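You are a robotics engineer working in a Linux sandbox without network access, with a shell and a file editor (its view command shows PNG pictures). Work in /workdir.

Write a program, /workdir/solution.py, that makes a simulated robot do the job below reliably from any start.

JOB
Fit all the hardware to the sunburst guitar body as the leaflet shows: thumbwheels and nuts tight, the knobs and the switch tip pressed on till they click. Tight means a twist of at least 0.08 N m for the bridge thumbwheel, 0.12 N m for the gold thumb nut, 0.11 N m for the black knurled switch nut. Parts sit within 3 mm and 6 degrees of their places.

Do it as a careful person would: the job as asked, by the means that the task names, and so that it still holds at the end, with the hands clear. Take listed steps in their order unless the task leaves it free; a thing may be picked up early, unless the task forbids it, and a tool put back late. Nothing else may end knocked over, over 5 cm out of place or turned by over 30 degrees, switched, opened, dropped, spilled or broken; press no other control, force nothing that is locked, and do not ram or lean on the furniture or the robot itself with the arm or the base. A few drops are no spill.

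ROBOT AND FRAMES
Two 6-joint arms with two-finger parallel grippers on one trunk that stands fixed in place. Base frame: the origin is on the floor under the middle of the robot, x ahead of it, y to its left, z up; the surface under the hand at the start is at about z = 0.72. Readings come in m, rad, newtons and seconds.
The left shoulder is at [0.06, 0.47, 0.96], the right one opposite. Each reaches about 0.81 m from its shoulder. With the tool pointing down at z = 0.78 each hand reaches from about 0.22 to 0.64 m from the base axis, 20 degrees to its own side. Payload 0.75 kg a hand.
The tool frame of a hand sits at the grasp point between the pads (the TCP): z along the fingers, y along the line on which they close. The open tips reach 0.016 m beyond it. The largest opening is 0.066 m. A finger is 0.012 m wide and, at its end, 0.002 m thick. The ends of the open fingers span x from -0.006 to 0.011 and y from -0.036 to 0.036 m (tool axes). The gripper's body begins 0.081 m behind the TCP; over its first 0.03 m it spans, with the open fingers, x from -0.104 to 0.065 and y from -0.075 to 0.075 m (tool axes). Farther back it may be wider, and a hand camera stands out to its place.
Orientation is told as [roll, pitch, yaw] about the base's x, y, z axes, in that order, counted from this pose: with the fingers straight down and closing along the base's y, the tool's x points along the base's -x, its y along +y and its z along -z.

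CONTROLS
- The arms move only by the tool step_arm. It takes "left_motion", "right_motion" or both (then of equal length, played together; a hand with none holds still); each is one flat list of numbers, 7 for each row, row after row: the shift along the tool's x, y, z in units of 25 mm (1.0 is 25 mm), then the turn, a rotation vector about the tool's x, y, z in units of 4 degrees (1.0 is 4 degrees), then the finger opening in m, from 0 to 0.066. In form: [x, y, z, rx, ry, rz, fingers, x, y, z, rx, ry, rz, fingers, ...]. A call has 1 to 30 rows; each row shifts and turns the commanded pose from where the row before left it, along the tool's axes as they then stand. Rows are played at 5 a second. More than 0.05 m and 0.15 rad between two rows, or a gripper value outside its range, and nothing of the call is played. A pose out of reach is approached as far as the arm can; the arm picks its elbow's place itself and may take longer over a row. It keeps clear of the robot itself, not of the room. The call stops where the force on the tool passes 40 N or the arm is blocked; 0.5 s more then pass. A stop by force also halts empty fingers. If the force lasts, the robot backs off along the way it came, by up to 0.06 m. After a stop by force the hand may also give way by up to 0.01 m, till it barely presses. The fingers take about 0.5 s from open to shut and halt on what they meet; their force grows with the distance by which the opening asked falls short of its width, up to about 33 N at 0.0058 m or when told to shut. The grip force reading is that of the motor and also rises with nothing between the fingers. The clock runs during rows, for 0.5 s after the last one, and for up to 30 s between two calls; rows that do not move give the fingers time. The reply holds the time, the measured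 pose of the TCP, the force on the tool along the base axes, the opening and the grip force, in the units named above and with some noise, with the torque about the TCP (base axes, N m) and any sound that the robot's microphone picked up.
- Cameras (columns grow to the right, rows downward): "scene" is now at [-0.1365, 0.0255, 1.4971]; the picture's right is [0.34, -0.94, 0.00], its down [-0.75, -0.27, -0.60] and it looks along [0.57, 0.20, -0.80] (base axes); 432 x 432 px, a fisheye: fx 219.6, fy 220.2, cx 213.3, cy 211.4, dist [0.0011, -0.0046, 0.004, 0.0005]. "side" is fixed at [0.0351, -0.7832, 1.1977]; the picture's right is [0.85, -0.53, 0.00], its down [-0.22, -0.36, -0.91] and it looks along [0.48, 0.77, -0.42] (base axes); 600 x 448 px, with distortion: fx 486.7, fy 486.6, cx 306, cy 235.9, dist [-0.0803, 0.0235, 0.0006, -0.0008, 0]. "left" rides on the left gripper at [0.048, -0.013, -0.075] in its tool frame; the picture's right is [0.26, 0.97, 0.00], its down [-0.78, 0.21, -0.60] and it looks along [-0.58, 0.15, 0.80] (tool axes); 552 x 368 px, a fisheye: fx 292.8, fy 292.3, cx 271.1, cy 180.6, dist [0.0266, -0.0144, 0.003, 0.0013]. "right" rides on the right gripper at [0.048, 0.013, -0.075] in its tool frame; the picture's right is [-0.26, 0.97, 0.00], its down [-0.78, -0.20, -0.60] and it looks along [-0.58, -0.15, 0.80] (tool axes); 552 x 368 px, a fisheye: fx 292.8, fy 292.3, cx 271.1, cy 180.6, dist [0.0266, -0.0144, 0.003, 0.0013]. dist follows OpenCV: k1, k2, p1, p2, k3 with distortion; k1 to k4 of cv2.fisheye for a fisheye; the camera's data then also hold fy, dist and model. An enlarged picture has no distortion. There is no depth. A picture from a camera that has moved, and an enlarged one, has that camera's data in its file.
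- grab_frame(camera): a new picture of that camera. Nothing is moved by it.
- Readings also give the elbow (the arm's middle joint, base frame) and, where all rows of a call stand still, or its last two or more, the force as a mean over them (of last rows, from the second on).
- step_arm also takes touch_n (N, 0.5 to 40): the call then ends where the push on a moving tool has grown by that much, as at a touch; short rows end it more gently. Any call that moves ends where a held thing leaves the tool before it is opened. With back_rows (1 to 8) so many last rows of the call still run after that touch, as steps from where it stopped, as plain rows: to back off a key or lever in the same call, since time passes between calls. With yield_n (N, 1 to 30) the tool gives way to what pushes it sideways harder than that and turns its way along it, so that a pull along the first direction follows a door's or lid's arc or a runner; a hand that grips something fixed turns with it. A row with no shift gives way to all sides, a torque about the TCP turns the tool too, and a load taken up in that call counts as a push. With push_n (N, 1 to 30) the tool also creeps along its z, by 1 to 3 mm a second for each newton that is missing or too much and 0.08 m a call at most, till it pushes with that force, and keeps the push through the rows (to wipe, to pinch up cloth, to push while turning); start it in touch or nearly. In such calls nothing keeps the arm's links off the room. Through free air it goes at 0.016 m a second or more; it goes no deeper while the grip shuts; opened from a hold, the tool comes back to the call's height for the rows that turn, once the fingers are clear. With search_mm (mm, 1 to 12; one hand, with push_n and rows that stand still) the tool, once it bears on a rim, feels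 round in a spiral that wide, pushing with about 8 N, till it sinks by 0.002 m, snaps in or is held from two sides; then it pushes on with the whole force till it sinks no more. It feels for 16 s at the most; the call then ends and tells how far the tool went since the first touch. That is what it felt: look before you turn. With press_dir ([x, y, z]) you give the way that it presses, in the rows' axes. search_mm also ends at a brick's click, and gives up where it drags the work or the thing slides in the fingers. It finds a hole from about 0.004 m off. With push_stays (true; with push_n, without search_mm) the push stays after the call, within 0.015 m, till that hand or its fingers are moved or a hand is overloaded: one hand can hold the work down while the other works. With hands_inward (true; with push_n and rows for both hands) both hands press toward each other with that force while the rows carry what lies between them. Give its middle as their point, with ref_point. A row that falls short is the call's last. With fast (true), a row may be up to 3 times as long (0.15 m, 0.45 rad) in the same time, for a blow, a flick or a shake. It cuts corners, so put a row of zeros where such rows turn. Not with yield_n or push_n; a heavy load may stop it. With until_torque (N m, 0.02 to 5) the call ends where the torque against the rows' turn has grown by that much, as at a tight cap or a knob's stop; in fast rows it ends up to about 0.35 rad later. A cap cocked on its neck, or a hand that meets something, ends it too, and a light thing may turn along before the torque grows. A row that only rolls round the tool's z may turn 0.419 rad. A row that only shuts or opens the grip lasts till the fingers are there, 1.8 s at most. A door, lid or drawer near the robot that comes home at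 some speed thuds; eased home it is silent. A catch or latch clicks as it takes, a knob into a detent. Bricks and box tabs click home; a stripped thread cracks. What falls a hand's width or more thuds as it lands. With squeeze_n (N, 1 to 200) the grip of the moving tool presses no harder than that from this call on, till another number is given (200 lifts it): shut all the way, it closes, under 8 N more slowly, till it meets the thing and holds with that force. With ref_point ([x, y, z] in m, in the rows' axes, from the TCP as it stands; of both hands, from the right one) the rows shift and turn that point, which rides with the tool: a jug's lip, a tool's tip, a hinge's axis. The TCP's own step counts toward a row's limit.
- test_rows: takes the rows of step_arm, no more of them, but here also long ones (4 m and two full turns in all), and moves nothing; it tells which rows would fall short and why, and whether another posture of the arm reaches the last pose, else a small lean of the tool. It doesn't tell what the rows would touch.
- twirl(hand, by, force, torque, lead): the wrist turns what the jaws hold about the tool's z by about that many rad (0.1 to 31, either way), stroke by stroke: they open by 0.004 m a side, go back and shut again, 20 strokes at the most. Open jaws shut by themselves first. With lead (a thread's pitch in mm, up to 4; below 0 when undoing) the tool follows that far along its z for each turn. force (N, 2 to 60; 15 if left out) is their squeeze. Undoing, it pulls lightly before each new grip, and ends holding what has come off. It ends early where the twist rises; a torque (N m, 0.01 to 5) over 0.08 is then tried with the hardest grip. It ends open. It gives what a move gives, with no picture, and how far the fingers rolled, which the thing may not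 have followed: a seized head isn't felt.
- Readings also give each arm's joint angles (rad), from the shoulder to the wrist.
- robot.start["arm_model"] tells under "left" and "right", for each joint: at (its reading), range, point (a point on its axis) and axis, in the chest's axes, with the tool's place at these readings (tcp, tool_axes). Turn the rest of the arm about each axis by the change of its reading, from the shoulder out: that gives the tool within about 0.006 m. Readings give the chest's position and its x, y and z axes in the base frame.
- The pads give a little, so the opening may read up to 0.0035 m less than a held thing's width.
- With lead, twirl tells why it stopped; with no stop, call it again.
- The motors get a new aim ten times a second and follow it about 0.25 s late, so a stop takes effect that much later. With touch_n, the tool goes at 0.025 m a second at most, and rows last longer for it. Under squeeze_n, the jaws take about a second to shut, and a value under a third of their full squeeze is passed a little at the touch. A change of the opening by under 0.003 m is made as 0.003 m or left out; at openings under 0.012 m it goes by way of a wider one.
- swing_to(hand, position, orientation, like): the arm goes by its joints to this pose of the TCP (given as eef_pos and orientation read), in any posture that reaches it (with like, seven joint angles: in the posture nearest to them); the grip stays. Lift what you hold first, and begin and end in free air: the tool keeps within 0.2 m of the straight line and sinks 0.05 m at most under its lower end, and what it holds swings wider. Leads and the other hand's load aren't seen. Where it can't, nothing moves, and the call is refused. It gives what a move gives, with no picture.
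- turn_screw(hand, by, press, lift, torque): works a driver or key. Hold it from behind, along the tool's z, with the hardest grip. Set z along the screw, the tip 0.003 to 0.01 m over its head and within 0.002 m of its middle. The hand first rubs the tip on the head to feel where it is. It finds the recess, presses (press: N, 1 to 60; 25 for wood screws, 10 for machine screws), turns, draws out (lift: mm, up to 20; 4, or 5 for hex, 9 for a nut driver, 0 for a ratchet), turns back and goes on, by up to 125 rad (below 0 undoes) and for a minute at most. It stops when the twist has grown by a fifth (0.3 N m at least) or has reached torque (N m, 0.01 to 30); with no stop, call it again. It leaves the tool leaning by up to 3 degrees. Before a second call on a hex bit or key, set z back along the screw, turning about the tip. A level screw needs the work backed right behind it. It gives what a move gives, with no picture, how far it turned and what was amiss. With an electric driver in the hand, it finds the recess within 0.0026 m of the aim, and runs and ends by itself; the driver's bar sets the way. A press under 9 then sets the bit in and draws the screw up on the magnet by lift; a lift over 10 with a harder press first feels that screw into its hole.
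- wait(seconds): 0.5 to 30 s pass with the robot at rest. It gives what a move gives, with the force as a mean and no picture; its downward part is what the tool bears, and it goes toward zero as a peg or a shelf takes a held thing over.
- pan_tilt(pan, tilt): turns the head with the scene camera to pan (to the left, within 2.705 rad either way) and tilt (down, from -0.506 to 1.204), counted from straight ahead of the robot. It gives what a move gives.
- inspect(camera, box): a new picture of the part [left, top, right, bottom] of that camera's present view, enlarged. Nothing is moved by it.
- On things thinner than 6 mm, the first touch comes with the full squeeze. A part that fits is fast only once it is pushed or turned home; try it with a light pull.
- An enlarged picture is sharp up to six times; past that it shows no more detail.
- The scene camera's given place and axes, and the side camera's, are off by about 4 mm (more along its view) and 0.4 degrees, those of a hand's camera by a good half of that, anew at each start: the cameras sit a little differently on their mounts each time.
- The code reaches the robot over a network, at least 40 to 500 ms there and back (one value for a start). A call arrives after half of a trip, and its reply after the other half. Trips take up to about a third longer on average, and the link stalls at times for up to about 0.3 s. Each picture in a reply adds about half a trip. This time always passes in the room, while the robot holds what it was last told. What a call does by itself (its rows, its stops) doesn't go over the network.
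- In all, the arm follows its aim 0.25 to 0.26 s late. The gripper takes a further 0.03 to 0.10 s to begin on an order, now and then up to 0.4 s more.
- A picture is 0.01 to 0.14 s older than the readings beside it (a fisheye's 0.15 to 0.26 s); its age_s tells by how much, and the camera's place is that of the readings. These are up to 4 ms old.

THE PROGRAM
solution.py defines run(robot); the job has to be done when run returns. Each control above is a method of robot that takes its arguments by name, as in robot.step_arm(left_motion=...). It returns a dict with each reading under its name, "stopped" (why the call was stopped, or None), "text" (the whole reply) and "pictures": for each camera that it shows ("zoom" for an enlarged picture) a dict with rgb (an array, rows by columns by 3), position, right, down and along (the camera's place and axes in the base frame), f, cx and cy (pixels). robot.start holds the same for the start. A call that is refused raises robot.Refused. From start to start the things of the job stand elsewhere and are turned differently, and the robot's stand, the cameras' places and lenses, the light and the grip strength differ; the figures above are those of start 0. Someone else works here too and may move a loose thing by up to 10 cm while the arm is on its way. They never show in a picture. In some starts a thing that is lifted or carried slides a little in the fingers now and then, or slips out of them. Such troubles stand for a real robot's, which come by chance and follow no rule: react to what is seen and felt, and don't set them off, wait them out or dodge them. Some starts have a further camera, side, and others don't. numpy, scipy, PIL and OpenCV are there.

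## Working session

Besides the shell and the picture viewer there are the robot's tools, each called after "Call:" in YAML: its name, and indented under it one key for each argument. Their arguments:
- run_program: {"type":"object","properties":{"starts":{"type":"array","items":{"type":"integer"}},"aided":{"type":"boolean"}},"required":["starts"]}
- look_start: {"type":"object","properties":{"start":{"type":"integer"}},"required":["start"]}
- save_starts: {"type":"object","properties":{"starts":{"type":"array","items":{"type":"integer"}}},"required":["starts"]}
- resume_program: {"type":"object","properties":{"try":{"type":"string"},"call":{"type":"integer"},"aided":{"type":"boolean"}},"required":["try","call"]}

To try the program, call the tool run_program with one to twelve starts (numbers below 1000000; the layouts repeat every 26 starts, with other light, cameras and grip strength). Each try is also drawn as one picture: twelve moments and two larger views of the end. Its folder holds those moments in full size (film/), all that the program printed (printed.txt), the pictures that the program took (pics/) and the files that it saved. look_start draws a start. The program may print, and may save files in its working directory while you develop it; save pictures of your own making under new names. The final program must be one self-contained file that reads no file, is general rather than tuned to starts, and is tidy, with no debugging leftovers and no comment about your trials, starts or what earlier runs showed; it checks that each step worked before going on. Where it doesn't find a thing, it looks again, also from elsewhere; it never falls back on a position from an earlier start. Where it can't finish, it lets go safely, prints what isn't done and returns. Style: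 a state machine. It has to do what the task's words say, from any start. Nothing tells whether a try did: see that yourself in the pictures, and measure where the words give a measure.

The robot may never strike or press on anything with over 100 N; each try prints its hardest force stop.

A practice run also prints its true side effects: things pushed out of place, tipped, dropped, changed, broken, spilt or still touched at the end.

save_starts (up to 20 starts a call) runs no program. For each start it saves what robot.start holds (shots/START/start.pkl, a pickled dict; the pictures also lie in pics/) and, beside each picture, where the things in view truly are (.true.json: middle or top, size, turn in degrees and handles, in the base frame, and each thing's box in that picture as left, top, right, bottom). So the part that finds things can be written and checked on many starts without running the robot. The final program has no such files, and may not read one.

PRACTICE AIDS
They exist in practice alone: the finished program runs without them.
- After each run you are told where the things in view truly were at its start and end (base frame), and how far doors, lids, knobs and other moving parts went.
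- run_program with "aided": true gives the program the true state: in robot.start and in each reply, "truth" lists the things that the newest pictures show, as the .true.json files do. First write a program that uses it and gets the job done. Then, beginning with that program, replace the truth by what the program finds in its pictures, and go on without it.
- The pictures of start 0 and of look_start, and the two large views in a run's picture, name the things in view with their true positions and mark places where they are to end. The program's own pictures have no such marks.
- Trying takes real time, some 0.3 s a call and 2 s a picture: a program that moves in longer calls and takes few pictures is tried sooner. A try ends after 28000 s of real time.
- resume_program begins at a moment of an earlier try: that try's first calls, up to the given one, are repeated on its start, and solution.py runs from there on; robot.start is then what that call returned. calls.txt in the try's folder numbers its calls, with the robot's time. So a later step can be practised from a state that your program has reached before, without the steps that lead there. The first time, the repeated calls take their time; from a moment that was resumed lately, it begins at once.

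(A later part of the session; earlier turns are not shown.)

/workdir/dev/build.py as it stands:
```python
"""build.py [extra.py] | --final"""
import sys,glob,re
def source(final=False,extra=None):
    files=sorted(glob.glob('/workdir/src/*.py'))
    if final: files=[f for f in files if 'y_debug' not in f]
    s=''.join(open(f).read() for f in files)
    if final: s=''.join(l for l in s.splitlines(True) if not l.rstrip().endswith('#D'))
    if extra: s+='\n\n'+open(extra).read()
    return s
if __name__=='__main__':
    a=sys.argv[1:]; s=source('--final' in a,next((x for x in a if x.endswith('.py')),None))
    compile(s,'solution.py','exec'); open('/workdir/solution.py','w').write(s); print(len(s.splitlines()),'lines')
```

```bash
cd /workdir; grep -m2 "^STOCK" runs/033_start162/log.txt | cut -c1-900; grep -m2 "^STOCK" runs/033_start165/log.txt | cut -c1-900; awk '/^STATE PLAN amber knob/{f=1} /^STATE PLAN jack/{f=0} f' runs/033_start165/log.txt | grep "^PLAN\|^LYING\|^CHECK\|^MISHAP\|^WAY\|^STATE NEXT\|^STATE GIVE\|^STATE SEARCH\|^HELD" | cut -c1-170 | head -100
```

```text
STOCK 20 switch tip boa [ 134 -279    5] 89 q0.87; bridge boa [  95 -310    0] 0 q0.58; black knob boa [-189 -381   -9] 2 q0.48
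STOCK 20 switch tip boa [ 134 -279    5] 89 q0.87; black knob boa [-189 -381   -9] 2 q0.43
STOCK 20 switch tip boa [-186 -362   -4] 89 q0.81; black pickup boa [-54 293   0] 0 q0.61; amber knob boa [  24 -374    0] 0 q0.59; switch nut boa [   8 -295    0] 0 q0.56
STOCK 19 switch tip boa [-186 -362   -4] 89 q0.81; switch nut boa [   8 -295    0] 0 q0.56
PLAN amber knob right from board [ -78.9 -342.5    0.1] lean 1.12 cost 1.5 4.48 tilt 28 exact True skew 0 gap 35.8 arc 0
LYING amber knob board 0 True 0.93 [ -0.5  -0.    0.4 -16.9 -19.9  -0. ]
HELD 22.7 [-0.8 -0.1 -0.2  0.4 -7.3 -0.2] 0.767
WAY goal 2.95 0 [-88.1  48.    4.9]
CHECK amber knob seen True q 0.925 xyz [-0.1  0.5  2.8] axis [-1.4 -0.6] yaw 44.7 fastened True
STATE NEXT amber knob tries 1 real 6198 cpu 151 pic 422
PLAN amber knob right from board [  23.6 -374.1   -0. ] lean 0.54 cost 0.37 6.66 tilt 15 exact True skew 0 gap 35.8 arc 0
LYING amber knob board 0 True 0.527 [ -1.4  -0.6  -0.1   7.5 -10.9  -0. ]
LYING amber knob board 0.1 False 0.159 [0. 0. 0. 0. 0. 0.]
HELD 22.4 [  0.2  -0.2   0.1  13.9 -10.2  -3.7] 0.678
WAY body 1.03 5.34 [-100.   10.    0.]
PLAN amber knob left from body [-100.   10.    0.] lean 0 cost 1.6 2.32 tilt 15 exact True skew 0 gap 35.8 arc 0
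LYING amber knob body 0 True 0.711 [ 0.1 -0.4  0.1  1.7 -7.7  0. ]
LYING amber knob body 0.1 True 0.374 [-0.2 -0.1 -1.2  4.6  2.3 -0. ]
HELD 23 [  0.    0.3   0.   -0.3 -12.8   0.1] 0.718
WAY goal 0.656 0 [-92.3 118.8   4.9]
CHECK amber knob seen True q 0.66 xyz [-0.1  0.2  2.3] axis [-0.9  0.6] yaw -45.4 fastened False
PLAN amber knob left from body [-92.4 119.    2.3] lean 1.07 cost 0.748 2.32 tilt 8 exact True skew 0 gap 6 arc 0
CHECK amber knob seen True q 0.335 xyz [-0.1  0.5  2.7] axis [-0.4  0.6] yaw -45.4 fastened False
PLAN amber knob left from body [-92.4 119.3   2.7] lean 0.667 cost 0.597 2.32 tilt 0 exact True skew 0 gap 6 arc 0
CHECK amber knob seen True q 0.466 xyz [-0.2  0.7  2.6] axis [-0.2  0.4] yaw -45.4 fastened False
PLAN amber knob left from body [-92.5 119.5   2.6] lean 0.439 cost 0.641 2.32 tilt 0 exact True skew 0 gap 6 arc 0
CHECK amber knob seen True q 0.401 xyz [-0.2  0.9  3.2] axis [-0.2  0.5] yaw -45.4 fastened False
PLAN amber knob left from body [-92.5 119.7   3.2] lean 0.494 cost 0.461 2.32 tilt 0 exact True skew 0 gap 6 arc 0
CHECK amber knob seen True q 0.361 xyz [-0.2  1.2  3.9] axis [-0.1  0.3] yaw -45.4 fastened False
STATE SEARCH amber knob tries 7 real 7368 cpu 163 pic 470
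PLAN amber knob right from board [-135.8 -345.8   -0.4] lean 1.88 cost 1.67 6.88 tilt 28 exact True skew 0 gap 35.8 arc 0
LYING amber knob board 0 True 0.682 [-0.6  1.6  1.2 22.2 13.6  0.1]
LYING amber knob board 0.1 True 0.442 [  0.7  -0.7   0.4 132.3  69.7   0.8]
HELD 22.7 [ -1.8  -0.1   0.4   3.2 -33.5  -1.7] 0.83
WAY body 2.04 3.27 [-140.  110.    0.]
PLAN amber knob left from body [-140.  110.    0.] lean 0 cost 0.000141 0.267 tilt 0 exact True skew 0 gap 35.8 arc 0
LYING amber knob body 0 True 0.752 [ 2.4  1.1  1.  -2.8 -6.8 -0. ]
HELD 22.9 [-1.4  0.2 -0.7  0.4 -5.3  0. ] 0.891
WAY goal 0.249 0 [-92.3 118.8   4.9]
MISHAP INSERT the part does not find its seat
HELD 22.9 [ 0.2  0.  -0.2  0.2 22.4  0. ] 0.795
WAY goal 0.287 0 [-92.3 118.8   4.9]
MISHAP INSERT the part does not find its seat
STATE SEARCH amber knob tries 12 real 9169 cpu 305 pic 631
PLAN amber knob left from board [-148.6  320.4   -0.2] lean 2.17 cost 0.196 0.691 tilt 0 exact True skew 0 gap 35.8 arc 0
LYING amber knob board 0 True 0.945 [ -0.7  -0.3   0.1 -23.7  20.3  -0.1]
HELD 22.2 [  0.6   0.6   0.3 -24.7  -3.8  -0. ] 0.875
WAY goal 0.538 0 [-92.3 118.8   4.9]
MISHAP INSERT the part does not find its seat
HELD 22.2 [ 0.2  0.  -0.3 -3.   8.  -0.2] 0.932
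WAY goal 0.651 0 [-92.3 118.8   4.9]
MISHAP INSERT the part does not find its seat
HELD 22.2 [ 0.9 -0.5 -0.8 30.8 63.1 -1.6] 0.855
WAY goal 0.936 0 [-92.3 118.8   4.9]
MISHAP INSERT the part does not find its seat
STATE SEARCH amber knob tries 17 real 10230 cpu 336 pic 734
PLAN amber knob left from board [-148.6  319.9   -0.2] lean 1.99 cost 0.2 1.4 tilt 0 exact True skew 0 gap 35.8 arc 0
LYING amber knob board 0 True 0.967 [ -0.7  -0.4   0.1 -21.8  19.6  -0. ]
HELD 22.9 [  0.9   0.4   0.1 -14.2   1.1   0. ] 0.882
WAY goal 1.11 0 [-92.3 118.8   4.9]
MISHAP INSERT the part does not find its seat
HELD 22.9 [ -0.3   0.1  -0.5 -14.5 -29.1   0.4] 0.751
WAY goal 1.31 0 [-92.3 118.8   4.9]
MISHAP INSERT the part has turned in the fingers
HELD 22.6 [  -1.3   -0.2   -1.4   28.  -150.     4.8] 0.714
WAY goal 2.26 0 [-92.3 118.8   4.9]
MISHAP INSERT the part does not find its seat
STATE GIVE_UP amber knob tries 21 real 11213 cpu 358 pic 831
STATE NEXT amber knob tries 0 real 11249 cpu 359 pic 833
PLAN black knob right from board [-140.  -419.3   -0.2] lean 0.383 cost 1.06 3.81 tilt 22 exact True skew 0 gap 35.8 arc 0
LYING black knob board 0 True 0.804 [  0.   -0.8   0.1 -12.3  -9.2   0. ]
HELD 22.9 [ -1.3  -0.3  -0.3  22.9 -19.4  -9.1] 0.776
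WAY goal 2.82 0 [-133.5   75.3    4.9]
CHECK black knob seen True q 0.998 xyz [0.1 0.2 3.3] axis [-0.9 -0.9] yaw 45 fastened True
STATE NEXT black knob tries 1 real 11417 cpu 370 pic 856
STATE SEARCH black knob tries 1 real 11417 cpu 370 pic 856
STATE GIVE_UP black knob tries 1 real 12075 cpu 531 pic 954
STATE NEXT black knob tries 0 real 12084 cpu 531 pic 954
```

```bash
cd /workdir; cat dev/v.py dev/lib.py; ls runs/033_start162/o | sed -n '1,400p' | grep -i "04[5-9]\|05[0-4]" | tr '\n' ' '
```

```text
import sys,cv2,glob,numpy as np,pickle
run=sys.argv[1]; ims=[]
raw=len(sys.argv)>3
for n in sys.argv[2].split(','):
    if raw:
        d=pickle.load(open('/workdir/runs/%s/v/%04d.pkl'%(run,int(n)),'rb'))[0]; im=cv2.imdecode(d['png'],1)[...,::-1]
        im=np.ascontiguousarray((255*(im/255.)**.75).astype(np.uint8)); cv2.putText(im,n,(3,14),0,.5,(0,255,255),1)
    else:
        im=cv2.imread(glob.glob('/workdir/runs/%s/o/%04d_*'%(run,int(n)))[0])
    s=500/max(im.shape[:2]); im=cv2.resize(im,None,fx=s,fy=s,interpolation=cv2.INTER_AREA if s<1 else cv2.INTER_CUBIC)
    c=np.zeros((500,500,3),np.uint8); c[:im.shape[0],:im.shape[1]]=im; ims.append(c)
k=min(3,len(ims))
while len(ims)%k: ims.append(np.zeros((500,500,3),np.uint8))
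cv2.imwrite('/tmp/m1.png',np.vstack([np.hstack(ims[i:i+k]) for i in range(0,len(ims),k)]))
import sys,os; sys.path.insert(0,'/workdir/dev')
os.environ['OPENBLAS_NUM_THREADS']='1'
import build
open('/tmp/sol_dev.py','w').write(build.source()); exec(compile(build.source(),'/tmp/sol_dev.py','exec'))
import glob
from PIL import Image
_log[0]=sys.stdout
START=pickle.load(open('/workdir/shots/0/start.pkl','rb'))
def sheet(ims,out='/tmp/m1.png',cols=3,w=None):
    if w: ims=[cv2.resize(i,(w,i.shape[0]*w//i.shape[1]),interpolation=cv2.INTER_AREA) for i in ims]
    H=max(i.shape[0] for i in ims); W=max(i.shape[1] for i in ims); M=np.zeros((H*((len(ims)+cols-1)//cols),W*cols,3),np.uint8)
    for k,i in enumerate(ims): M[k//cols*H:k//cols*H+i.shape[0],k%cols*W:k%cols*W+i.shape[1]]=i
    Image.fromarray(M).save(out)
def load_view(run,n,world=None):
    d,x,cov,mount,balance,parts,tag=pickle.load(open(f'/workdir/runs/{run}/v/{n:04d}.pkl','rb'))
    w=world or World(START); w.x,w.cov,w.mount=x,cov,mount
    v=View.__new__(View); v.__dict__.update(d); v.rgb=cv2.imdecode(d['png'],1); del v.png; v.maps={}; v.tag=tag
    v.smooth=cv2.GaussianBlur(v.rgb.astype(np.float32),(0,0),.8)
    if 'Part' in globals():
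        w.parts=[]
        for p in parts:
            q=Part.__new__(Part); q.__dict__.update(p); q.kind=KINDS[p['kind']]; w.parts.append(q)
        w.joints=d.get('all_joints',{}); w.tracked=w.parts[d['tracked']] if d.get('tracked') is not None else None
    return v,w
def tags(run):
    out={}
    for l in open(f'/workdir/runs/{run}/log.txt'):
        if l.startswith('TAG'):
            a=l.replace('[',' ').replace(']',' ').split(); out.setdefault(a[2],[]).append((int(a[1]),np.array(a[3:6],float)*MM))
    return out
def crop(v,w,p,r,size=330,gamma=.75):
    c=carry(inv(w.eye(v)),p); u=v.project(c); k=size/2/(r/c[2]*v.focus[0]); M=np.array([[k,0,size/2-k*u[0]],[0,k,size/2-k*u[1]]])
    return (255*(cv2.warpAffine(v.rgb,M,(size,size),flags=cv2.INTER_CUBIC)/255.)**gamma).astype(np.uint8),M
0045_thumbwheel.jpg 0046_thumbwheel.jpg 0047_thumbwheel.jpg 0048_thumbwheel.jpg 0049_thumbwheel.jpg 0050_thumbwheel.jpg 0051_thumbwheel.jpg 0052_thumbwheel.jpg 0053_thumbwheel.jpg 0054_thumbwheel.jpg 
```

```bash
cd /workdir; cat src/h_find.py
```

```text
# ---------------------------------------------------------------- finding parts

SURE = 0.56


def at_rest(T, sideways, turn):
    """The covariance, in its own axes, of a part that rests at T on something level."""
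    level = np.kron(np.eye(2), T[:3, :3])
    return level.T @ spread(np.array([1, 1, 0.15]) * sideways, np.array([0.1, 0.1, 1]) * turn) @ level


class Tile:
    """A view to search for parts in, with its camera's place on the board and what hides things from it."""

    def __init__(self, world, view):
        self.world, self.view = world, view
        self.place = inv(world.board()) @ world.eye(view)
        self.screens = world.screens(view, parts=[part for part in world.parts if part.fitted])
        self.screens.add(world.body_solids, world.seen_from(view, "body"), -1.5 * MM)

    def eye(self):
        return self.world.board() @ self.place


class Plan:
    """A tile redrawn as if from straight above, with 1 mm to the pixel at one height."""

    def __init__(self, tile, height, size=340):
        self.tile, eye, view = tile, tile.eye(), tile.view
        down, ray = pose(np.diag([1.0, -1.0, -1.0]), eye[:3, 3]), eye[:3, :3] @ view.rays(view.size / 2)
        self.centre = eye[:3, 3] + ray * (height - eye[2, 3]) / ray[2]
        middle = carry(inv(down), self.centre) / MM
        origin = size / 2 - middle[:2]
        grid = np.dstack([*(np.indices((size, size))[::-1] - origin[:, None, None]), np.full((size, size), middle[2])])
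        uv = view.project(grid @ (inv(eye) @ down)[:3, :3].T)
        self.view = View({"rgb": sample(view.smooth, uv, cv2.BORDER_REPLICATE), "f": middle[2], "cx": origin[0],
                          "cy": origin[1], "right": down[:3, 0], "down": down[:3, 1], "along": down[:3, 2],
                          "position": eye[:3, 3]}, "plan")
        points = carry(down, grid.reshape(-1, 3) * MM)
        ground = np.float32(tile.world.support(points).reshape(size, size) - height)
        self.view.pixel_map("edges", 0)[cv2.morphologyEx(ground, cv2.MORPH_GRADIENT, np.ones((7, 7))) > 0] *= 0.25
        backdrop = cv2.medianBlur(np.uint8(np.clip(self.view.smooth, 0, 255)), 51)
        off = (self.view.pixel_map("features", 0) - features(np.float32(backdrop))) / np.float32((0.09, 0.17, 0.13))
        self.foreground = 0.6 - np.exp(-0.5 * dot(off, off))
        across = carry(inv(tile.world.board()), points)[:, 0]
        on_table = (points[:, 0] > NEAR_EDGE) & (-TABLE_HALF < across) & (across < LEAFLET_FOOT - 5 * MM)
        self.free = np.uint8(view.inside(uv, 10) & (abs(ground) < 0.016) & on_table.reshape(size, size))

    def occupy(self, kind, T):
        rim = cv2.convexHull(np.int32(self.view.project(carry(inv(self.view.read) @ T, kind.corners))))
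        cv2.fillConvexPoly(self.free, rim, 0)

    def likeness(self, kind, T, level):
        """How well a part's edges and colours fit, for each shift of it from a pose at the centre."""
        view = self.view
        sight, T = Sight(view, kind.shape, None), inv(view.read) @ T
        _, uv, normal, length, _ = sight.edges(T)
        spots, area, colours = sight.patches(T)
        weights = np.c_[normal[:, 0] ** 2 - normal[:, 1] ** 2, 2 * normal.prod(1)] * (length / length.sum())[:, None]
        layers = [(view.pixel_map("edges", level)[..., i], uv, weights[:, i]) for i in (0, 1)]
        layers += [(view.pixel_map(c, level), view.project(spots[colours == c]), 0.6 * area[colours == c] / area.sum())
                   for c in set(colours)]
        if kind.round:
            layers.append((self.foreground, view.project(spots), 0.4 * area / area.sum()))
        half, total = int((1.3 * kind.radius / MM + 8) / 2 ** level), 0.0
        for image, uv, weight in layers:
            kernel = np.zeros((2 * half + 1,) * 2, np.float32)
            cell = np.clip(np.round((uv - view.size / 2) / 2 ** level).astype(int) + half, 0, 2 * half)
            np.add.at(kernel, (cell[:, 1], cell[:, 0]), weight)
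            total = total + cv2.filter2D(image, -1, kernel, borderType=cv2.BORDER_CONSTANT)
        return total

    def rough_poses(self, kind, leaning):
        """The poses at which a part with this lean fits best."""
        level, lying = 0 if kind.round else 1, math.sin(leaning) > 0.5
        turns = np.arange(0, 360 if lying else 180, 6) if level else np.arange(0, 360, 15) if lying else [0]
        poses = [resting(kind, self.centre, turn * DEG, leaning) for turn in turns]
        scores = np.array([self.likeness(kind, T, level) for T in poses])
        best = scores.max(0) * self.free[::2 ** level, ::2 ** level]
        for _ in range(3 + 4 * kind.round):
            row, column = np.unravel_index(best.argmax(), best.shape)
            if best[row, column] < 0.36:
                break
            T = poses[scores[:, row, column].argmax()]
            step = (np.array([column, row]) * 2 ** level - self.view.size / 2) * (1, -1)
            yield shift(*(step * (self.view.read[2, 3] - T[2, 3] - kind.height) / self.view.focus)) @ T
            cv2.circle(best, (int(column), int(row)), int(kind.half[1] / MM * (0.5 if leaning else 1.5)) // 2 ** level, 0, -1)


def resting(kind, point, turn, leaning):
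    """A part's pose with its middle over a point of a level surface."""
    T = pose(rot_z(turn) @ (rot_y(leaning) if kind.round else rot((leaning, 0, 0))), point) @ shift(*-kind.middle)
    return shift(z=point[2] - carry(T, kind.skin)[:, 2].min()) @ T


def rest_guesses(world, kind, T, eye):
    """Ways for a part that is seen about at T to rest there, each with its covariance."""
    top = carry(T, kind.middle) + UP * (kind.height / 2 if lean(T) < 1 else 0)
    bottom = carry(T, kind.skin)[:, 2].min()
    slid = lambda height: shift(*((eye - top) * (height - bottom) / (eye[2] - top[2]))) @ T
    heights = world.support(np.vstack([carry(T, kind.corners), carry(T, kind.middle)]))
    poses = [slid(height) for height in np.unique(heights)]
    if kind.name == "washer":
        poses.append(slid(heights[-1] + PEG_HEIGHT * MM))
    if 1 < lean(T) < 2:
        poses += [turned_about(P, carry(P, kind.middle), UP * math.pi) for P in poses]
    guesses = [(P, at_rest(P, 1.5, 8 if kind.round else 4)) for P in poses]
    if lean(T) < 1 and 4 * MM < np.ptp(heights) < 20 * MM:
        uphill = unit((heights[:-1] - heights[:-1].mean()) @ carry(T, kind.corners) * (1, 1, 0))
        high = slid(heights.max())
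        for angle in (14, 30) if kind.round else (8, 20):
            tipped = turned_about(high, carry(high, kind.middle), np.cross(uphill, UP) * angle * DEG)
            guesses.append((world.settled(kind, tipped), spread(1.5, 6)))
    return guesses


def spill(sight, kind, x):
    """How much of what surrounds a part's outline has the part's own colours."""
    view, T, total = sight.view, sight.place(x), 0.0
    rim = cv2.convexHull(np.float32(view.project(carry(T, kind.skin))))[:, 0]
    path = outline(rim[::1 + len(rim) // 12].astype(float), 2.5 * MM * view.focus[0] / T[2, 3], 6.0)
    path = path[view.inside(path[:, :2])]
    spots, area, colours = sight.patches(T)
    for colour in set(colours) if len(path) else ():
        f, own = (features(sample(view.smooth, uv)) for uv in (path[:, :2], view.project(spots[colours == colour])))
        alike = np.exp(-0.5 * np.square((f[:, 2] - np.median(own[:, 2])) / 0.2))
        spilt = alike * np.maximum(colour_likeness(f, colour) - colour_likeness(f, WOOD), 0)
        total += np.average(spilt, weights=path[:, 4]) * area[colours == colour].sum() / area.sum()
    return total


def oddness(world, kind, T):
    """How unlikely it is that a part rests in a pose: sunk in, afloat, overhanging, off its foot or missed there before."""
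    points, middle = carry(T, kind.skin), carry(T, kind.middle)[None]
    sunk = (world.support(points, -3) - points[:, 2]).max() > 3.5 * MM
    afloat = (points[:, 2] - world.support(points, 3)).min() > 3.5 * MM
    under = world.support(middle + np.outer((0, -0.8, 0.8), T[:3, 0] * kind.half[0]), 4)
    overhanging = lean(T) < 4 * DEG and T[2, 3] - max(under[0], under[1:].min()) > 5 * MM
    fallen = points[:, 2].min() < world.board()[2, 3] - 4 * MM
    missed = sum(sought is kind and np.linalg.norm(middle - point) < 1.3 * kind.radius for sought, point in world.misses)
    return (0.15 * (sunk or (afloat or overhanging) and kind.name != "washer") + 0.06 * missed
            + kind.unusual(lean(T)) * (0.5 if fallen else 1))


class Find:
    """A part fitted to the tiles that show it, and how well it explains them."""

    def __init__(self, tiles, kind, T, cov):
        self.kind, self.pose, sights, shown = kind, T, [], []
        for tile in tiles:
            seen, at = inv(tile.eye()) @ T, 6 + 2 * len(sights)
            if tile.view.inside(tile.view.project(seen[:3, 3]), -20):
                sight = Sight(tile.view, kind.shape, lambda x, seen=seen, at=at: shift(*x[at:at + 2]) @ seen @ nudge(x[:6]),
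                              tile.screens, 0.15 * MM)
                share = sight.edges(seen)[3].sum() / Sight(tile.view, kind.shape, None).edges(seen, -300)[3].sum()
                if share > 0.55:
                    sights.append(sight)
                    shown.append(share ** 2)
        self.views, self.quality, self.examined = sum(shown), 0.0, False
        if sights:
            prior = np.eye(6 + 2 * len(sights)) * (0.8 * MM) ** 2
            prior[:6, :6] = kind.visible(cov)
            x, _ = refine(sights, np.zeros(len(prior)), prior, None, (7, 4))
            fits = [sight.quality(x) - 0.6 * spill(sight, kind, x) - max(0.0, 0.2 - sight.all_round()) for sight in sights]
            self.pose = T @ nudge(x[:6])
            self.quality = (np.dot(fits, shown) + 0.4 * 0.35) / (self.views + 0.4) - oddness(tiles[0].world, kind, self.pose)
            self.fits, self.sights, self.x = fits, sights, x  #D

    def merit(self):
        return (self.quality - 0.35) * self.kind.radius ** 0.4

    def after(self, earlier):
        """This find, with what was known of the same part before, unless the part has plainly gone."""
        if self.views < 0.8:
            return earlier
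        if self.quality > 0.3:
            self.quality = np.average([self.quality, earlier.quality], weights=[self.views, min(earlier.views, 1.5)])
        return self

    def overlaps(self, solids):
        inner = self.kind.middle + 0.6 * (np.vstack([self.kind.corners, self.kind.middle]) - self.kind.middle)
        return solids.distance(carry(self.pose, inner)).min() < 0


def best_set(finds, wanted):
    """The finds that explain the most without overlapping, and without more of a kind than are wanted."""
    finds = sorted(finds, key=lambda find: -find.merit())
    hulls = [Solids().add([find.kind.hull], find.pose) for find in finds]
    clash = np.array([[find.overlaps(hull) for hull in hulls] for find in finds], bool).reshape(len(finds), len(finds))
    clash |= clash.T

    def greedy(chosen):
        for i, find in enumerate(finds):
            if sum(finds[j].kind is find.kind for j in chosen) < wanted[find.kind] and not clash[i, chosen].any():
                chosen.append(i)
        return chosen

    best = greedy([])
    for i, find in enumerate(finds):
        if i not in best and wanted[find.kind] > 0:
            other = greedy([i] + [j for j in best if not clash[i, j] and finds[j].kind is not find.kind])
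            best = max(best, other, key=lambda chosen: sum(finds[j].merit() for j in chosen))
    return [finds[i] for i in best]


def finds_of(kind, tiles, plans, thorough):
    """Fits a kind of part wherever a plan suggests it; if thorough, in every lean and after a finer search."""
    world, leans = tiles[0].world, sorted(kind.leans, key=kind.unusual)
    for leaning, plan in [(leaning, plan) for leaning in (leans if thorough else leans[:1]) for plan in plans]:
        tile = plan.tile
        for T in plan.rough_poses(kind, leaning) if plan.free.mean() > 0.04 else ():
            if thorough and kind.round:
                seen = inv(tile.eye()) @ T
                sight = Sight(tile.view, kind.shape, lambda x: seen @ nudge(x), tile.screens)
                T = T @ nudge(search(sight, np.zeros(6), kind.visible(at_rest(T, 4 if leaning else 2.5, 10)), 0.6, 90))
            guesses = rest_guesses(world, kind, T, tile.eye()[:3, 3])
            if max(Find([tile], kind, *guess).quality for guess in guesses[:4]) > 0.3:
                find = max((Find(tiles, kind, *guess) for guess in guesses), key=lambda find: find.quality)
                for other in plans if find.quality > (0.76 if kind.radius < 0.02 else 0.58) and find.views > 1.3 else ():
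                    other.occupy(kind, find.pose)
                yield find


def take_stock(world, tiles, kinds, thorough=False):
    """Searches tiles for some kinds of parts, and brings the world's loose parts up to date."""
    plans = [Plan(tile, frame[2, 3]) for tile in tiles for frame in (world.board(), world.body())]
    finds = []
    for part in world.loose():
        T = part.find.pose = world.pose_of(part)
        finds.append(Find(tiles, part.kind, T, at_rest(T, 1.5, 3)).after(part.find))
    for kind, T in [(part.kind, world.pose_of(part)) for part in world.parts if part.fitted] + [
            (find.kind, find.pose) for find in finds if find.kind not in kinds and find.quality > SURE]:
        for plan in plans:
            plan.occupy(kind, T)
    for kind in kinds:
        finds += finds_of(kind, tiles, plans, thorough)
    world.parts, world.tracked = [part for part in world.parts if part.fitted], None
    taken = Solids().add(world.fittings.solids, world.body(), 2 * MM)
    for part in world.parts:
        taken.add([part.kind.hull], world.pose_of(part))
    wanted = {kind: COUNTS[kind.name] - sum(part.kind is kind for part in world.parts) for kind in KINDS.values()}
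    for find in best_set([find for find in finds if find.quality > 0.37 and not find.overlaps(taken)], wanted):
        parent = "body" if find.pose[2, 3] > world.body()[2, 3] - 0.02 else "board"
        world.parts.append(Part(find.kind, parent, inv(world.frame(parent)) @ find.pose, find))
    world.finds = finds  #D


def doubtful(world):
    """The kinds of which too few parts have been found for sure."""
    sure = [part.kind for part in world.parts if part.fitted or part.find.quality > SURE]
    return [kind for kind in KINDS.values() if sure.count(kind) < COUNTS[kind.name]]
```

```bash
cd /workdir; ls runs/033_start162/o | grep "^04[6-9]" | tr '\n' ' '; python3 dev/v.py 033_start162 481,482,489,490,492,540 raw; cp /tmp/m1.png /tmp/a.png; ls runs/033_start165/o | grep "^04[2-7]" | tr '\n' ' '; awk '/^STATE PLAN amber knob/{n++} n==2' runs/033_start165/log.txt | grep -v "^  update\|^picture\|^grasp" | cut -c1-220 | head -70
```

```text
0460_black_knob.jpg 0461_black_knob.jpg 0462_black_knob.jpg 0463_black_knob.jpg 0464_.jpg 0465_black_knob.jpg 0466_black_knob.jpg 0467_black_knob.jpg 0468_black_knob.jpg 0469_black_knob.jpg 0470_black_knob.jpg 0471_black_knob.jpg 0472_black_knob.jpg 0473_black_knob.jpg 0474_black_knob.jpg 0475_black_knob.jpg 0476_black_knob.jpg 0477_black_knob.jpg 0478_black_knob.jpg 0479_black_knob.jpg 0480_black_knob.jpg 0481_.jpg 0482_.jpg 0482_black_knob.jpg 0483_.jpg 0484_.jpg 0485_.jpg 0486_.jpg 0487_.jpg 0488_.jpg 0489_.jpg 0490_.jpg 0491_.jpg 0492_.jpg 0492_black_knob.jpg 0493_.jpg 0494_.jpg 0495_.jpg 0496_.jpg 0497_.jpg 0498_.jpg 0499_.jpg 0420_amber_knob.jpg 0421_amber_knob.jpg 0422_amber_knob.jpg 0423_.jpg 0424_amber_knob.jpg 0425_amber_knob.jpg 0426_amber_knob.jpg 0427_amber_knob.jpg 0428_amber_knob.jpg 0429_amber_knob.jpg 0430_.jpg 0431_.jpg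 0431_amber_knob.jpg 0432_amber_knob.jpg 0433_amber_knob.jpg 0434_amber_knob.jpg 0435_amber_knob.jpg 0436_amber_knob.jpg 0437_amber_knob.jpg 0438_amber_knob.jpg 0439_amber_knob.jpg 0440_amber_knob.jpg 0441_amber_knob.jpg 0442_amber_knob.jpg 0443_amber_knob.jpg 0444_amber_knob.jpg 0445_amber_knob.jpg 0446_amber_knob.jpg 0447_amber_knob.jpg 0448_amber_knob.jpg 0449_amber_knob.jpg 0450_amber_knob.jpg 0451_amber_knob.jpg 0452_amber_knob.jpg 0453_amber_knob.jpg 0454_amber_knob.jpg 0455_amber_knob.jpg 0456_amber_knob.jpg 0457_amber_knob.jpg 0458_amber_knob.jpg 0459_amber_knob.jpg 0460_amber_knob.jpg 0461_amber_knob.jpg 0462_amber_knob.jpg 0463_amber_knob.jpg 0464_amber_knob.jpg 0465_amber_knob.jpg 0466_amber_knob.jpg 0467_amber_knob.jpg 0468_amber_knob.jpg 0469_amber_knob.jpg 0470_amber_knob.jpg 0471_.jpg 0472_.jpg 0473_.jpg 0474_.jpg 0475_.jpg 0476_.jpg 0477_.jpg 0478_.jpg 0479_.jpg STATE PLAN amber knob tries 0 real 6198 cpu 151 pic 422
PLAN amber knob right from board [  23.6 -374.1   -0. ] lean 0.54 cost 0.37 6.66 tilt 15 exact True skew 0 gap 35.8 arc 0
STATE PICK amber knob tries 1 real 6198 cpu 152 pic 422
R t 1928 rows 18 miss [-0.3  2.6  2.1 23.2 -9.4 -5.9] F [ 7.8  0.7 -2.8] Mz 0.01 gap 36.3 grip 0.1   
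R t 1930 rows 6 miss [ 0.9  1.8  0.9  3.8 -1.1 -4.6] F [ 0.7 -1.   2.4] Mz -0.02 gap 36.3 grip 0   
LYING amber knob board 0 True 0.527 [ -1.4  -0.6  -0.1   7.5 -10.9  -0. ]
LYING amber knob board 0.1 False 0.159 [0. 0. 0. 0. 0. 0.]
R t 1933 rows 5 miss [ 0.5  1.5 -0.3 -1.3  1.1 -1.3] F [ 1.9 -0.4  1.2] Mz 0.01 gap 36.3 grip 0   
R t 1934 rows 2 miss [ 0.1  0.4  0.8  2.5 -0.   1. ] F [1.7 1.2 2.5] Mz 0.04 gap 36.3 grip 0.1   
R t 1936 rows 0 touch  F [-2.1 -0.6  3.2] Mz 0.00 gap 22.4 grip 29.6   
R t 1938 rows 5 miss [-1.5  0.2 -1.6 -0.6  8.9  5.8] F [ 4.2  0.5 -4.7] Mz -0.04 gap 22.4 grip 30.5   
STATE CARRY amber knob tries 1 real 6245 cpu 153 pic 426
HELD 22.4 [  0.2  -0.2   0.1  13.9 -10.2  -3.7] 0.678
WAY body 1.03 5.34 [-100.   10.    0.]
R t 1942 rows 20 miss [  4.3  -2.9  -2.7 -13.6 -10.   -5.2] F [-6.8 -9.7  0.3] Mz -0.01 gap 22.4 grip 30.4   
R t 1944 rows 1 miss [ 0.2  0.6 -0.8 -2.  -3.7 -1.6] F [1.6 2.8 1.6] Mz -0.02 gap 22.4 grip 30.1   
R t 1946 rows 5 miss [ 0.9 -0.1  1.1 -1.2 -7.7  0.9] F [1.2 2.  2.6] Mz 0.01 gap 22.4 grip 29.9   
R t 1948 rows 4 touch [ 0.3 -0.   1.1  0.5 -3.   1.4] F [0.3 0.4 2. ] Mz 0.00 gap 22.4 grip 30.2   
R t 1949 rows 0 touch  F [-2.  -2.   1.3] Mz 0.03 gap 35.4 grip 0.1   
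R t 1950 rows 5 miss [ 0.5  0.3  0.2 -2.3  3.3  3. ] F [ 1.  2. -4.] Mz -0.01 gap 35.4 grip 0   
```

View /tmp/a.png

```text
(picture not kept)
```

```bash
cd /workdir; cat src/e_vision.py | sed -n 1,275p
```

```text
# ---------------------------------------------------------------- vision

def features(rgb):
    """Redness, yellowness and brightness, scaled so that steps in each count about alike."""
    total = rgb.sum(-1) + 30
    return np.stack([3 * (rgb[..., 0] - rgb[..., 1]) / total, 6 * (rgb[..., 1] - rgb[..., 2]) / total,
                     0.35 * np.log(total / 400)], -1)


def sample(image, uv, border=cv2.BORDER_CONSTANT):
    grid = np.ascontiguousarray(uv.reshape(len(uv), -1, 2), np.float32)
    values = cv2.remap(image, grid, None, cv2.INTER_LINEAR, borderMode=border)
    return values.reshape(uv.shape[:-1] + image.shape[2:])


class View:
    """A picture with its lens, and the camera's pose as the robot reads it."""

    def __init__(self, picture, camera):
        self.camera = camera
        self.rgb = picture["rgb"]
        self.size = np.array(self.rgb.shape[1::-1])
        self.focus = np.array([picture["f"], picture.get("fy", picture["f"])], np.float32)
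        self.centre = np.array([picture["cx"], picture["cy"]], np.float32)
        self.fisheye = [float(k) for k in picture["dist"]] if picture.get("model") == "fisheye" else None
        u, _, v = np.linalg.svd(np.array([picture["right"], picture["down"], picture["along"]]).T)
        self.read = pose(u @ v, picture["position"])
        self.joints, self.gap = None, 0.0
        self.tint(1.0)

    def tint(self, balance):
        self.smooth = cv2.GaussianBlur(self.rgb.astype(np.float32) * np.float32(balance), (0, 0), 0.8)
        self.maps = {}

    def bend(self, angle):
        k, square = self.fisheye, angle * angle
        return 1 + square * (k[0] + square * (k[1] + square * (k[2] + square * k[3])))

    def project(self, points):
        if self.fisheye:
            off = np.hypot(points[..., 0], points[..., 1]) + 1e-9
            angle = np.arctan2(off, points[..., 2])
            scale = angle * self.bend(np.minimum(angle, 1.5)) / off
        else:
            scale = 1 / np.maximum(points[..., 2], 1e-4)
        return points[..., :2] * scale[..., None] * self.focus + self.centre

    def rays(self, uv):
        xy = (uv - self.centre) / self.focus
        if not self.fisheye:
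            return unit(np.concatenate([xy, np.ones(xy.shape[:-1] + (1,))], -1))
        angle = off = np.linalg.norm(xy, axis=-1, keepdims=True) + 1e-9
        for _ in range(5):
            angle = off / self.bend(angle)
        return np.concatenate([xy * np.sin(angle) / off, np.cos(angle)], -1)

    def inside(self, uv, margin=3):
        return ((uv > margin) & (uv < self.size - 1 - margin)).all(-1)

    def pixel_map(self, kind, level):
        """Halved level times: the direction of edges as a doubled angle, or the likeness to a colour."""
        if (kind, level) not in self.maps:
            if level and kind != "features":
                found = cv2.pyrDown(self.pixel_map(kind, level - 1))
            elif kind == "features":
                found = features(self.smooth)
            elif kind == "edges":
                f = cv2.GaussianBlur(self.pixel_map("features", 0), (0, 0), 1.0)
                gx, gy = cv2.Sobel(f, -1, 1, 0, scale=0.5), cv2.Sobel(f, -1, 0, 1, scale=0.5)
                xx, xy, yy = dot(gx, gx), dot(gx, gy), dot(gy, gy)
                found = np.stack([xx - yy, 2 * xy], -1) / (xx + yy + 0.13 ** 2)[..., None]
            else:
                found = colour_likeness(self.pixel_map("features", 0), kind)
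            self.maps[kind, level] = found.astype(np.float32)
        return self.maps[kind, level]

    def look_up(self, kind, level, uv):
        return sample(self.pixel_map(kind, level), uv / 2 ** level)


class Sight:
    """A shape in a view. place(x) is its pose in the camera's frame for the state x."""

    def __init__(self, view, shape, place, screens=None, slack=0.08 * MM):
        self.view, self.shape, self.place, self.slack = view, shape, place, slack
        self.screens = screens or Solids()
        self.match = self.length = 0.0

    def motion(self, x, active):
        """How the shape moves in the camera's frame with each entry of the state."""
        back, D = inv(self.place(x)), np.zeros((6, len(x)))
        for i in active:
            moved = self.place(x + 1e-6 * (np.arange(len(x)) == i)) @ back
            D[:, i] = np.r_[moved[:3, 3], rotvec(moved)] / 1e-6
        return D

    def shown(self, T, points, margin):
        keep = np.flatnonzero(self.view.inside(self.view.project(points), margin))
        return keep[~Solids().add(self.shape.solids, T, -0.15 * MM).joined(self.screens).hide(points[keep])]

    def edges(self, T, margin=3):
        """Visible edge samples: points, pixels, normals and lengths in the picture, colour steps."""
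        edges, R = self.shape.edges, T[:3, :3]
        points = carry(T, edges[:, :3])
        tangent, a, b = (edges[:, i:i + 3] @ R.T for i in (3, 6, 9))
        ray, radius = unit(points), edges[:, 12]
        face_a, face_b = dot(a, ray), dot(b, ray)
        across = np.cross(ray, tangent)
        length = edges[:, 13] * np.linalg.norm(across, axis=1)
        silhouette = face_a * face_b < 0
        across = unit(across) * np.where(silhouette & (dot(across, a + b) > 0), 1, -1)[:, None]
        crease = (np.maximum(face_a, face_b) < -0.1) & (radius < 0.7 * MM)
        crease &= ~edges[:, 14:].any(1) | (face_a == face_b)
        out = np.where(crease[:, None], unit(a + b), across)
        bulge = 1 + 0.5 * radius ** 2 / dot(points, points)
        points = points + out * (radius * bulge)[:, None]
        keep = np.flatnonzero(crease | silhouette)
        keep = keep[self.shown(T, points[keep], margin)]
        points, across = points[keep], across[keep]
        self.kept = keep  #D
        uv = self.view.project(points)
        along = (self.view.project(points + 1e-5 * np.cross(ray[keep], across)) - uv) / 1e-5
        normal = unit(np.c_[along[:, 1], -along[:, 0]])
        return points, uv, normal, length[keep] * np.linalg.norm(along, axis=1), edges[keep, 14:]

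    def patches(self, T, margin=3):
        """Visible patches: points, areas in square pixels, colours."""
        patches = self.shape.patches
        points = carry(T, patches[:, :3])
        facing = -dot(patches[:, 3:6] @ T[:3, :3].T, unit(points))
        keep = np.flatnonzero(facing > 0.05)
        keep = keep[self.shown(T, points[keep], margin)]
        area = patches[:, 6] * facing * self.view.focus[0] ** 2 / dot(points, points)
        return points[keep], area[keep], patches[keep, 7].astype(int)

    def quality(self, x):
        """The share of the edges that were found, with a bonus for patches that have their colours."""
        points, area, colours = self.patches(self.place(x))
        if not len(points):
            return self.match
        f = features(sample(self.view.smooth, self.view.project(points)))
        coloured = sum(colour_likeness(f[colours == c], c) @ area[colours == c] for c in set(colours))
        return self.match + 0.6 * coloured / area.sum()

    def all_round(self):
        """The share of the edges that were found on the worse half of the sides of the shape."""
        if not self.match:
            return 0.0
        off = self.pixels - np.average(self.pixels, 0, self.lengths)
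        across, down = np.linalg.solve(np.linalg.cholesky((off.T * self.lengths) @ off + np.eye(2)), off.T)
        sector = (np.arctan2(down, across) // (math.pi / 4)).astype(int) % 8
        return np.sort(np.bincount(sector, self.lengths * self.hits, 8) / (np.bincount(sector, self.lengths, 8) + 1e-6))[:4].mean()

    def measure(self, x, reach):
        """Finds the colour steps within reach of each edge sample, along its normal."""
        points, uv, normal, length, contrast = self.edges(self.place(x))
        self.length, self.match = length.sum(), 0.0
        if len(points) < 4:
            return False
        here = dot(uv, normal)
        slope = np.stack([dot(self.view.project(points + e), normal) - here for e in np.eye(3) * 1e-6], 1) / 1e-6
        self.rows, self.pivot = np.hstack([slope, np.cross(points, slope)]), points.mean(0)
        self.noise = np.hypot(0.5, self.slack * np.linalg.norm(slope, axis=1))
        self.share, self.lengths, self.pixels = np.minimum(length / 5, 1), length, uv
        steps = np.arange(-reach - 3, reach + 3.1, 0.75)
        sideways = np.c_[-normal[:, 1], normal[:, 0]] * np.clip(length / 3, 0.7, 2.5)[:, None]
        line = uv[:, None] + steps[:, None] * normal[:, None]
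        profile = sum(sample(self.view.smooth, line + k * sideways[:, None], cv2.BORDER_REPLICATE)
                      for k in (-1, 0, 1)) / 3
        f = features(profile)
        change = f[:, 4:] - f[:, :-4]
        strength = np.where(contrast.any(1)[:, None], dot(change, unit(contrast)[:, None]),
                            np.linalg.norm(change, axis=-1))
        peak = np.zeros_like(strength)
        peak[:, 2:-2] = np.where((strength[:, 2:-2] >= strength[:, 1:-3]) & (strength[:, 2:-2] > strength[:, 3:-1]),
                                 strength[:, 2:-2], 0)
        best = np.argsort(-peak, axis=1)[:, :4]
        index = np.arange(len(points))[:, None]
        found = np.maximum(peak[index, best] - 0.03, 0)
        self.strength = found ** 2 / (found ** 2 + 0.08 ** 2)
        middle = np.clip(best, 2, peak.shape[1] - 3) + 2
        window = middle[..., None] + np.arange(-2, 3)
        jump = profile[index, middle + 2] - profile[index, middle - 2]
        rise = dot(profile[index[..., None], window + 1] - profile[index[..., None], window - 1], jump[:, :, None])
        rise = np.maximum(rise - 0.4 * rise.max(-1, keepdims=True), 0) + 1e-9
        self.offsets = dot(rise, steps[window]) / rise.sum(-1)
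        self.drawn = uv, normal  #D
        return True

    def evidence(self, twist, width):
        """Information and pull on the shape's twist, from the steps near where the edges are expected."""
        miss = self.offsets - (self.rows @ twist)[:, None]
        sigma = np.hypot(width, self.noise)
        weight = self.strength * np.exp(-0.5 * (miss / sigma[:, None]) ** 2)
        total = weight.sum(1)
        target = dot(weight, self.offsets) / (total + 1e-9)
        weighted = self.rows.T * (self.share * total / (total + 0.25) / (self.noise ** 2 + 0.25 * width ** 2))
        self.hits = (self.strength * np.exp(-0.5 * (miss / (1.3 * self.noise[:, None])) ** 2)).max(1)
        self.match = self.hits @ self.lengths / self.length
        about = np.eye(6)
        about[:3, 3:] = np.cross(np.eye(3), self.pivot)
        floor = about @ spread(0.5 * self.slack / MM, 0.02) @ about.T
        information = weighted @ self.rows
        damp = np.linalg.inv(np.eye(6) + information @ floor)
        return damp @ information, damp @ weighted @ target


def refine(sights, mean, cov, start=None, reaches=(7, 4)):
    """Updates a Gaussian state so that the sights' edges lie on the steps in their pictures."""
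    x, identity = (mean if start is None else start).copy(), np.eye(len(mean))
    motions = [sight.motion(x, np.flatnonzero(np.diag(cov))) for sight in sights]
    gain = identity
    for reach in reaches:
        seen = [(sight, D) for sight, D in zip(sights, motions) if sight.measure(x, reach)]
        step = np.zeros(len(x))
        for width in reach * np.array([0.5, 0.35, 0.22, 0.12, 0.06]):
            information, pull = 0 * identity, np.zeros(len(x))
            for sight, D in seen:
                H, g = sight.evidence(D @ step, width)
                information, pull = information + D.T @ H @ D, pull + D.T @ g
            gain = np.linalg.inv(identity + cov @ information)
            step = gain @ (cov @ pull + mean - x)
        x += step
    cov = gain @ cov
    return x, (cov + cov.T) / 2


def twisted(points, twists):
    """The points under each of many twists about the origin."""
    angle = np.linalg.norm(twists[:, 3:], axis=1)[:, None, None] + 1e-9
    K = np.cross(np.eye(3), twists[:, None, 3:]) / angle
    R = np.eye(3) + np.sin(angle) * K + (1 - np.cos(angle)) * K @ K
    return points.astype(np.float32) @ R.transpose(0, 2, 1).astype(np.float32) + twists[:, None, :3].astype(np.float32)


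def search(sight, mean, cov, colour=1.0, tries=250):
    """Searches a Gaussian state, coarse to fine, for the place where a shape's edges and colours fit."""
    view, T = sight.view, sight.place(mean)
    points, uv, normal, length, _ = sight.edges(T, margin=-40)
    if len(points) < 4:
        return mean
    thin = slice(None, None, 1 + len(points) // 220)
    points, normal, length = points[thin], normal[thin], length[thin]
    doubled = np.c_[normal[:, 0] ** 2 - normal[:, 1] ** 2, 2 * normal.prod(1)] * (length / length.sum())[:, None]
    spots, area, colours = sight.patches(T, margin=-40)
    thin = slice(None, None, 1 + len(spots) // 200)
    spots, area, colours = spots[thin], area[thin] / (area[thin].sum() + 1e-9), colours[thin]
    pivot, D = points.mean(0), sight.motion(mean, np.flatnonzero(np.diag(cov)))
    D[:3] += np.cross(D[3:].T, pivot).T
    values, vectors = np.linalg.eigh(D @ cov @ D.T)
    live = values > 1e-11
    basis, back = vectors[:, live] * np.sqrt(values[live]), vectors[:, live] / np.sqrt(values[live])
    cloud = np.vstack([points, spots]) - pivot
    random = np.random.default_rng(1)
    centre, root = np.zeros(live.sum()), np.eye(live.sum())
    for turn in range(9):
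        draws = centre + random.standard_normal((tries * (3 if turn == 0 else 1), len(centre))) @ root.T
        draws[0] = centre
        moved = twisted(cloud, draws @ basis.T) + pivot.astype(np.float32)
        uv = view.project(moved)
        scatter = np.median(np.linalg.norm(uv[1:40, ::5] - uv[0, ::5], axis=-1))
        level = int(np.clip(math.log2(max(scatter, 1e-3) / 4), 0, 3))
        score = dot(view.look_up("edges", level, uv[:, :len(points)]), doubled).sum(1) * 1.5 ** level
        for kind in np.unique(colours) if colour else ():
            these = np.flatnonzero(colours == kind)
            score += colour * view.look_up(kind, level, uv[:, len(points) + these]) @ area[these]
        score -= 0.004 * dot(draws, draws)
        elite = draws[np.argsort(-score)[:tries // 10]]
        centre = elite[:6].mean(0)
        root = np.linalg.cholesky(0.8 * (elite - centre).T @ (elite - centre) / len(elite) + 0.2 * root @ root.T)
        if scatter < 2.5:
            break
    return mean + cov @ D.T @ back @ centre
```

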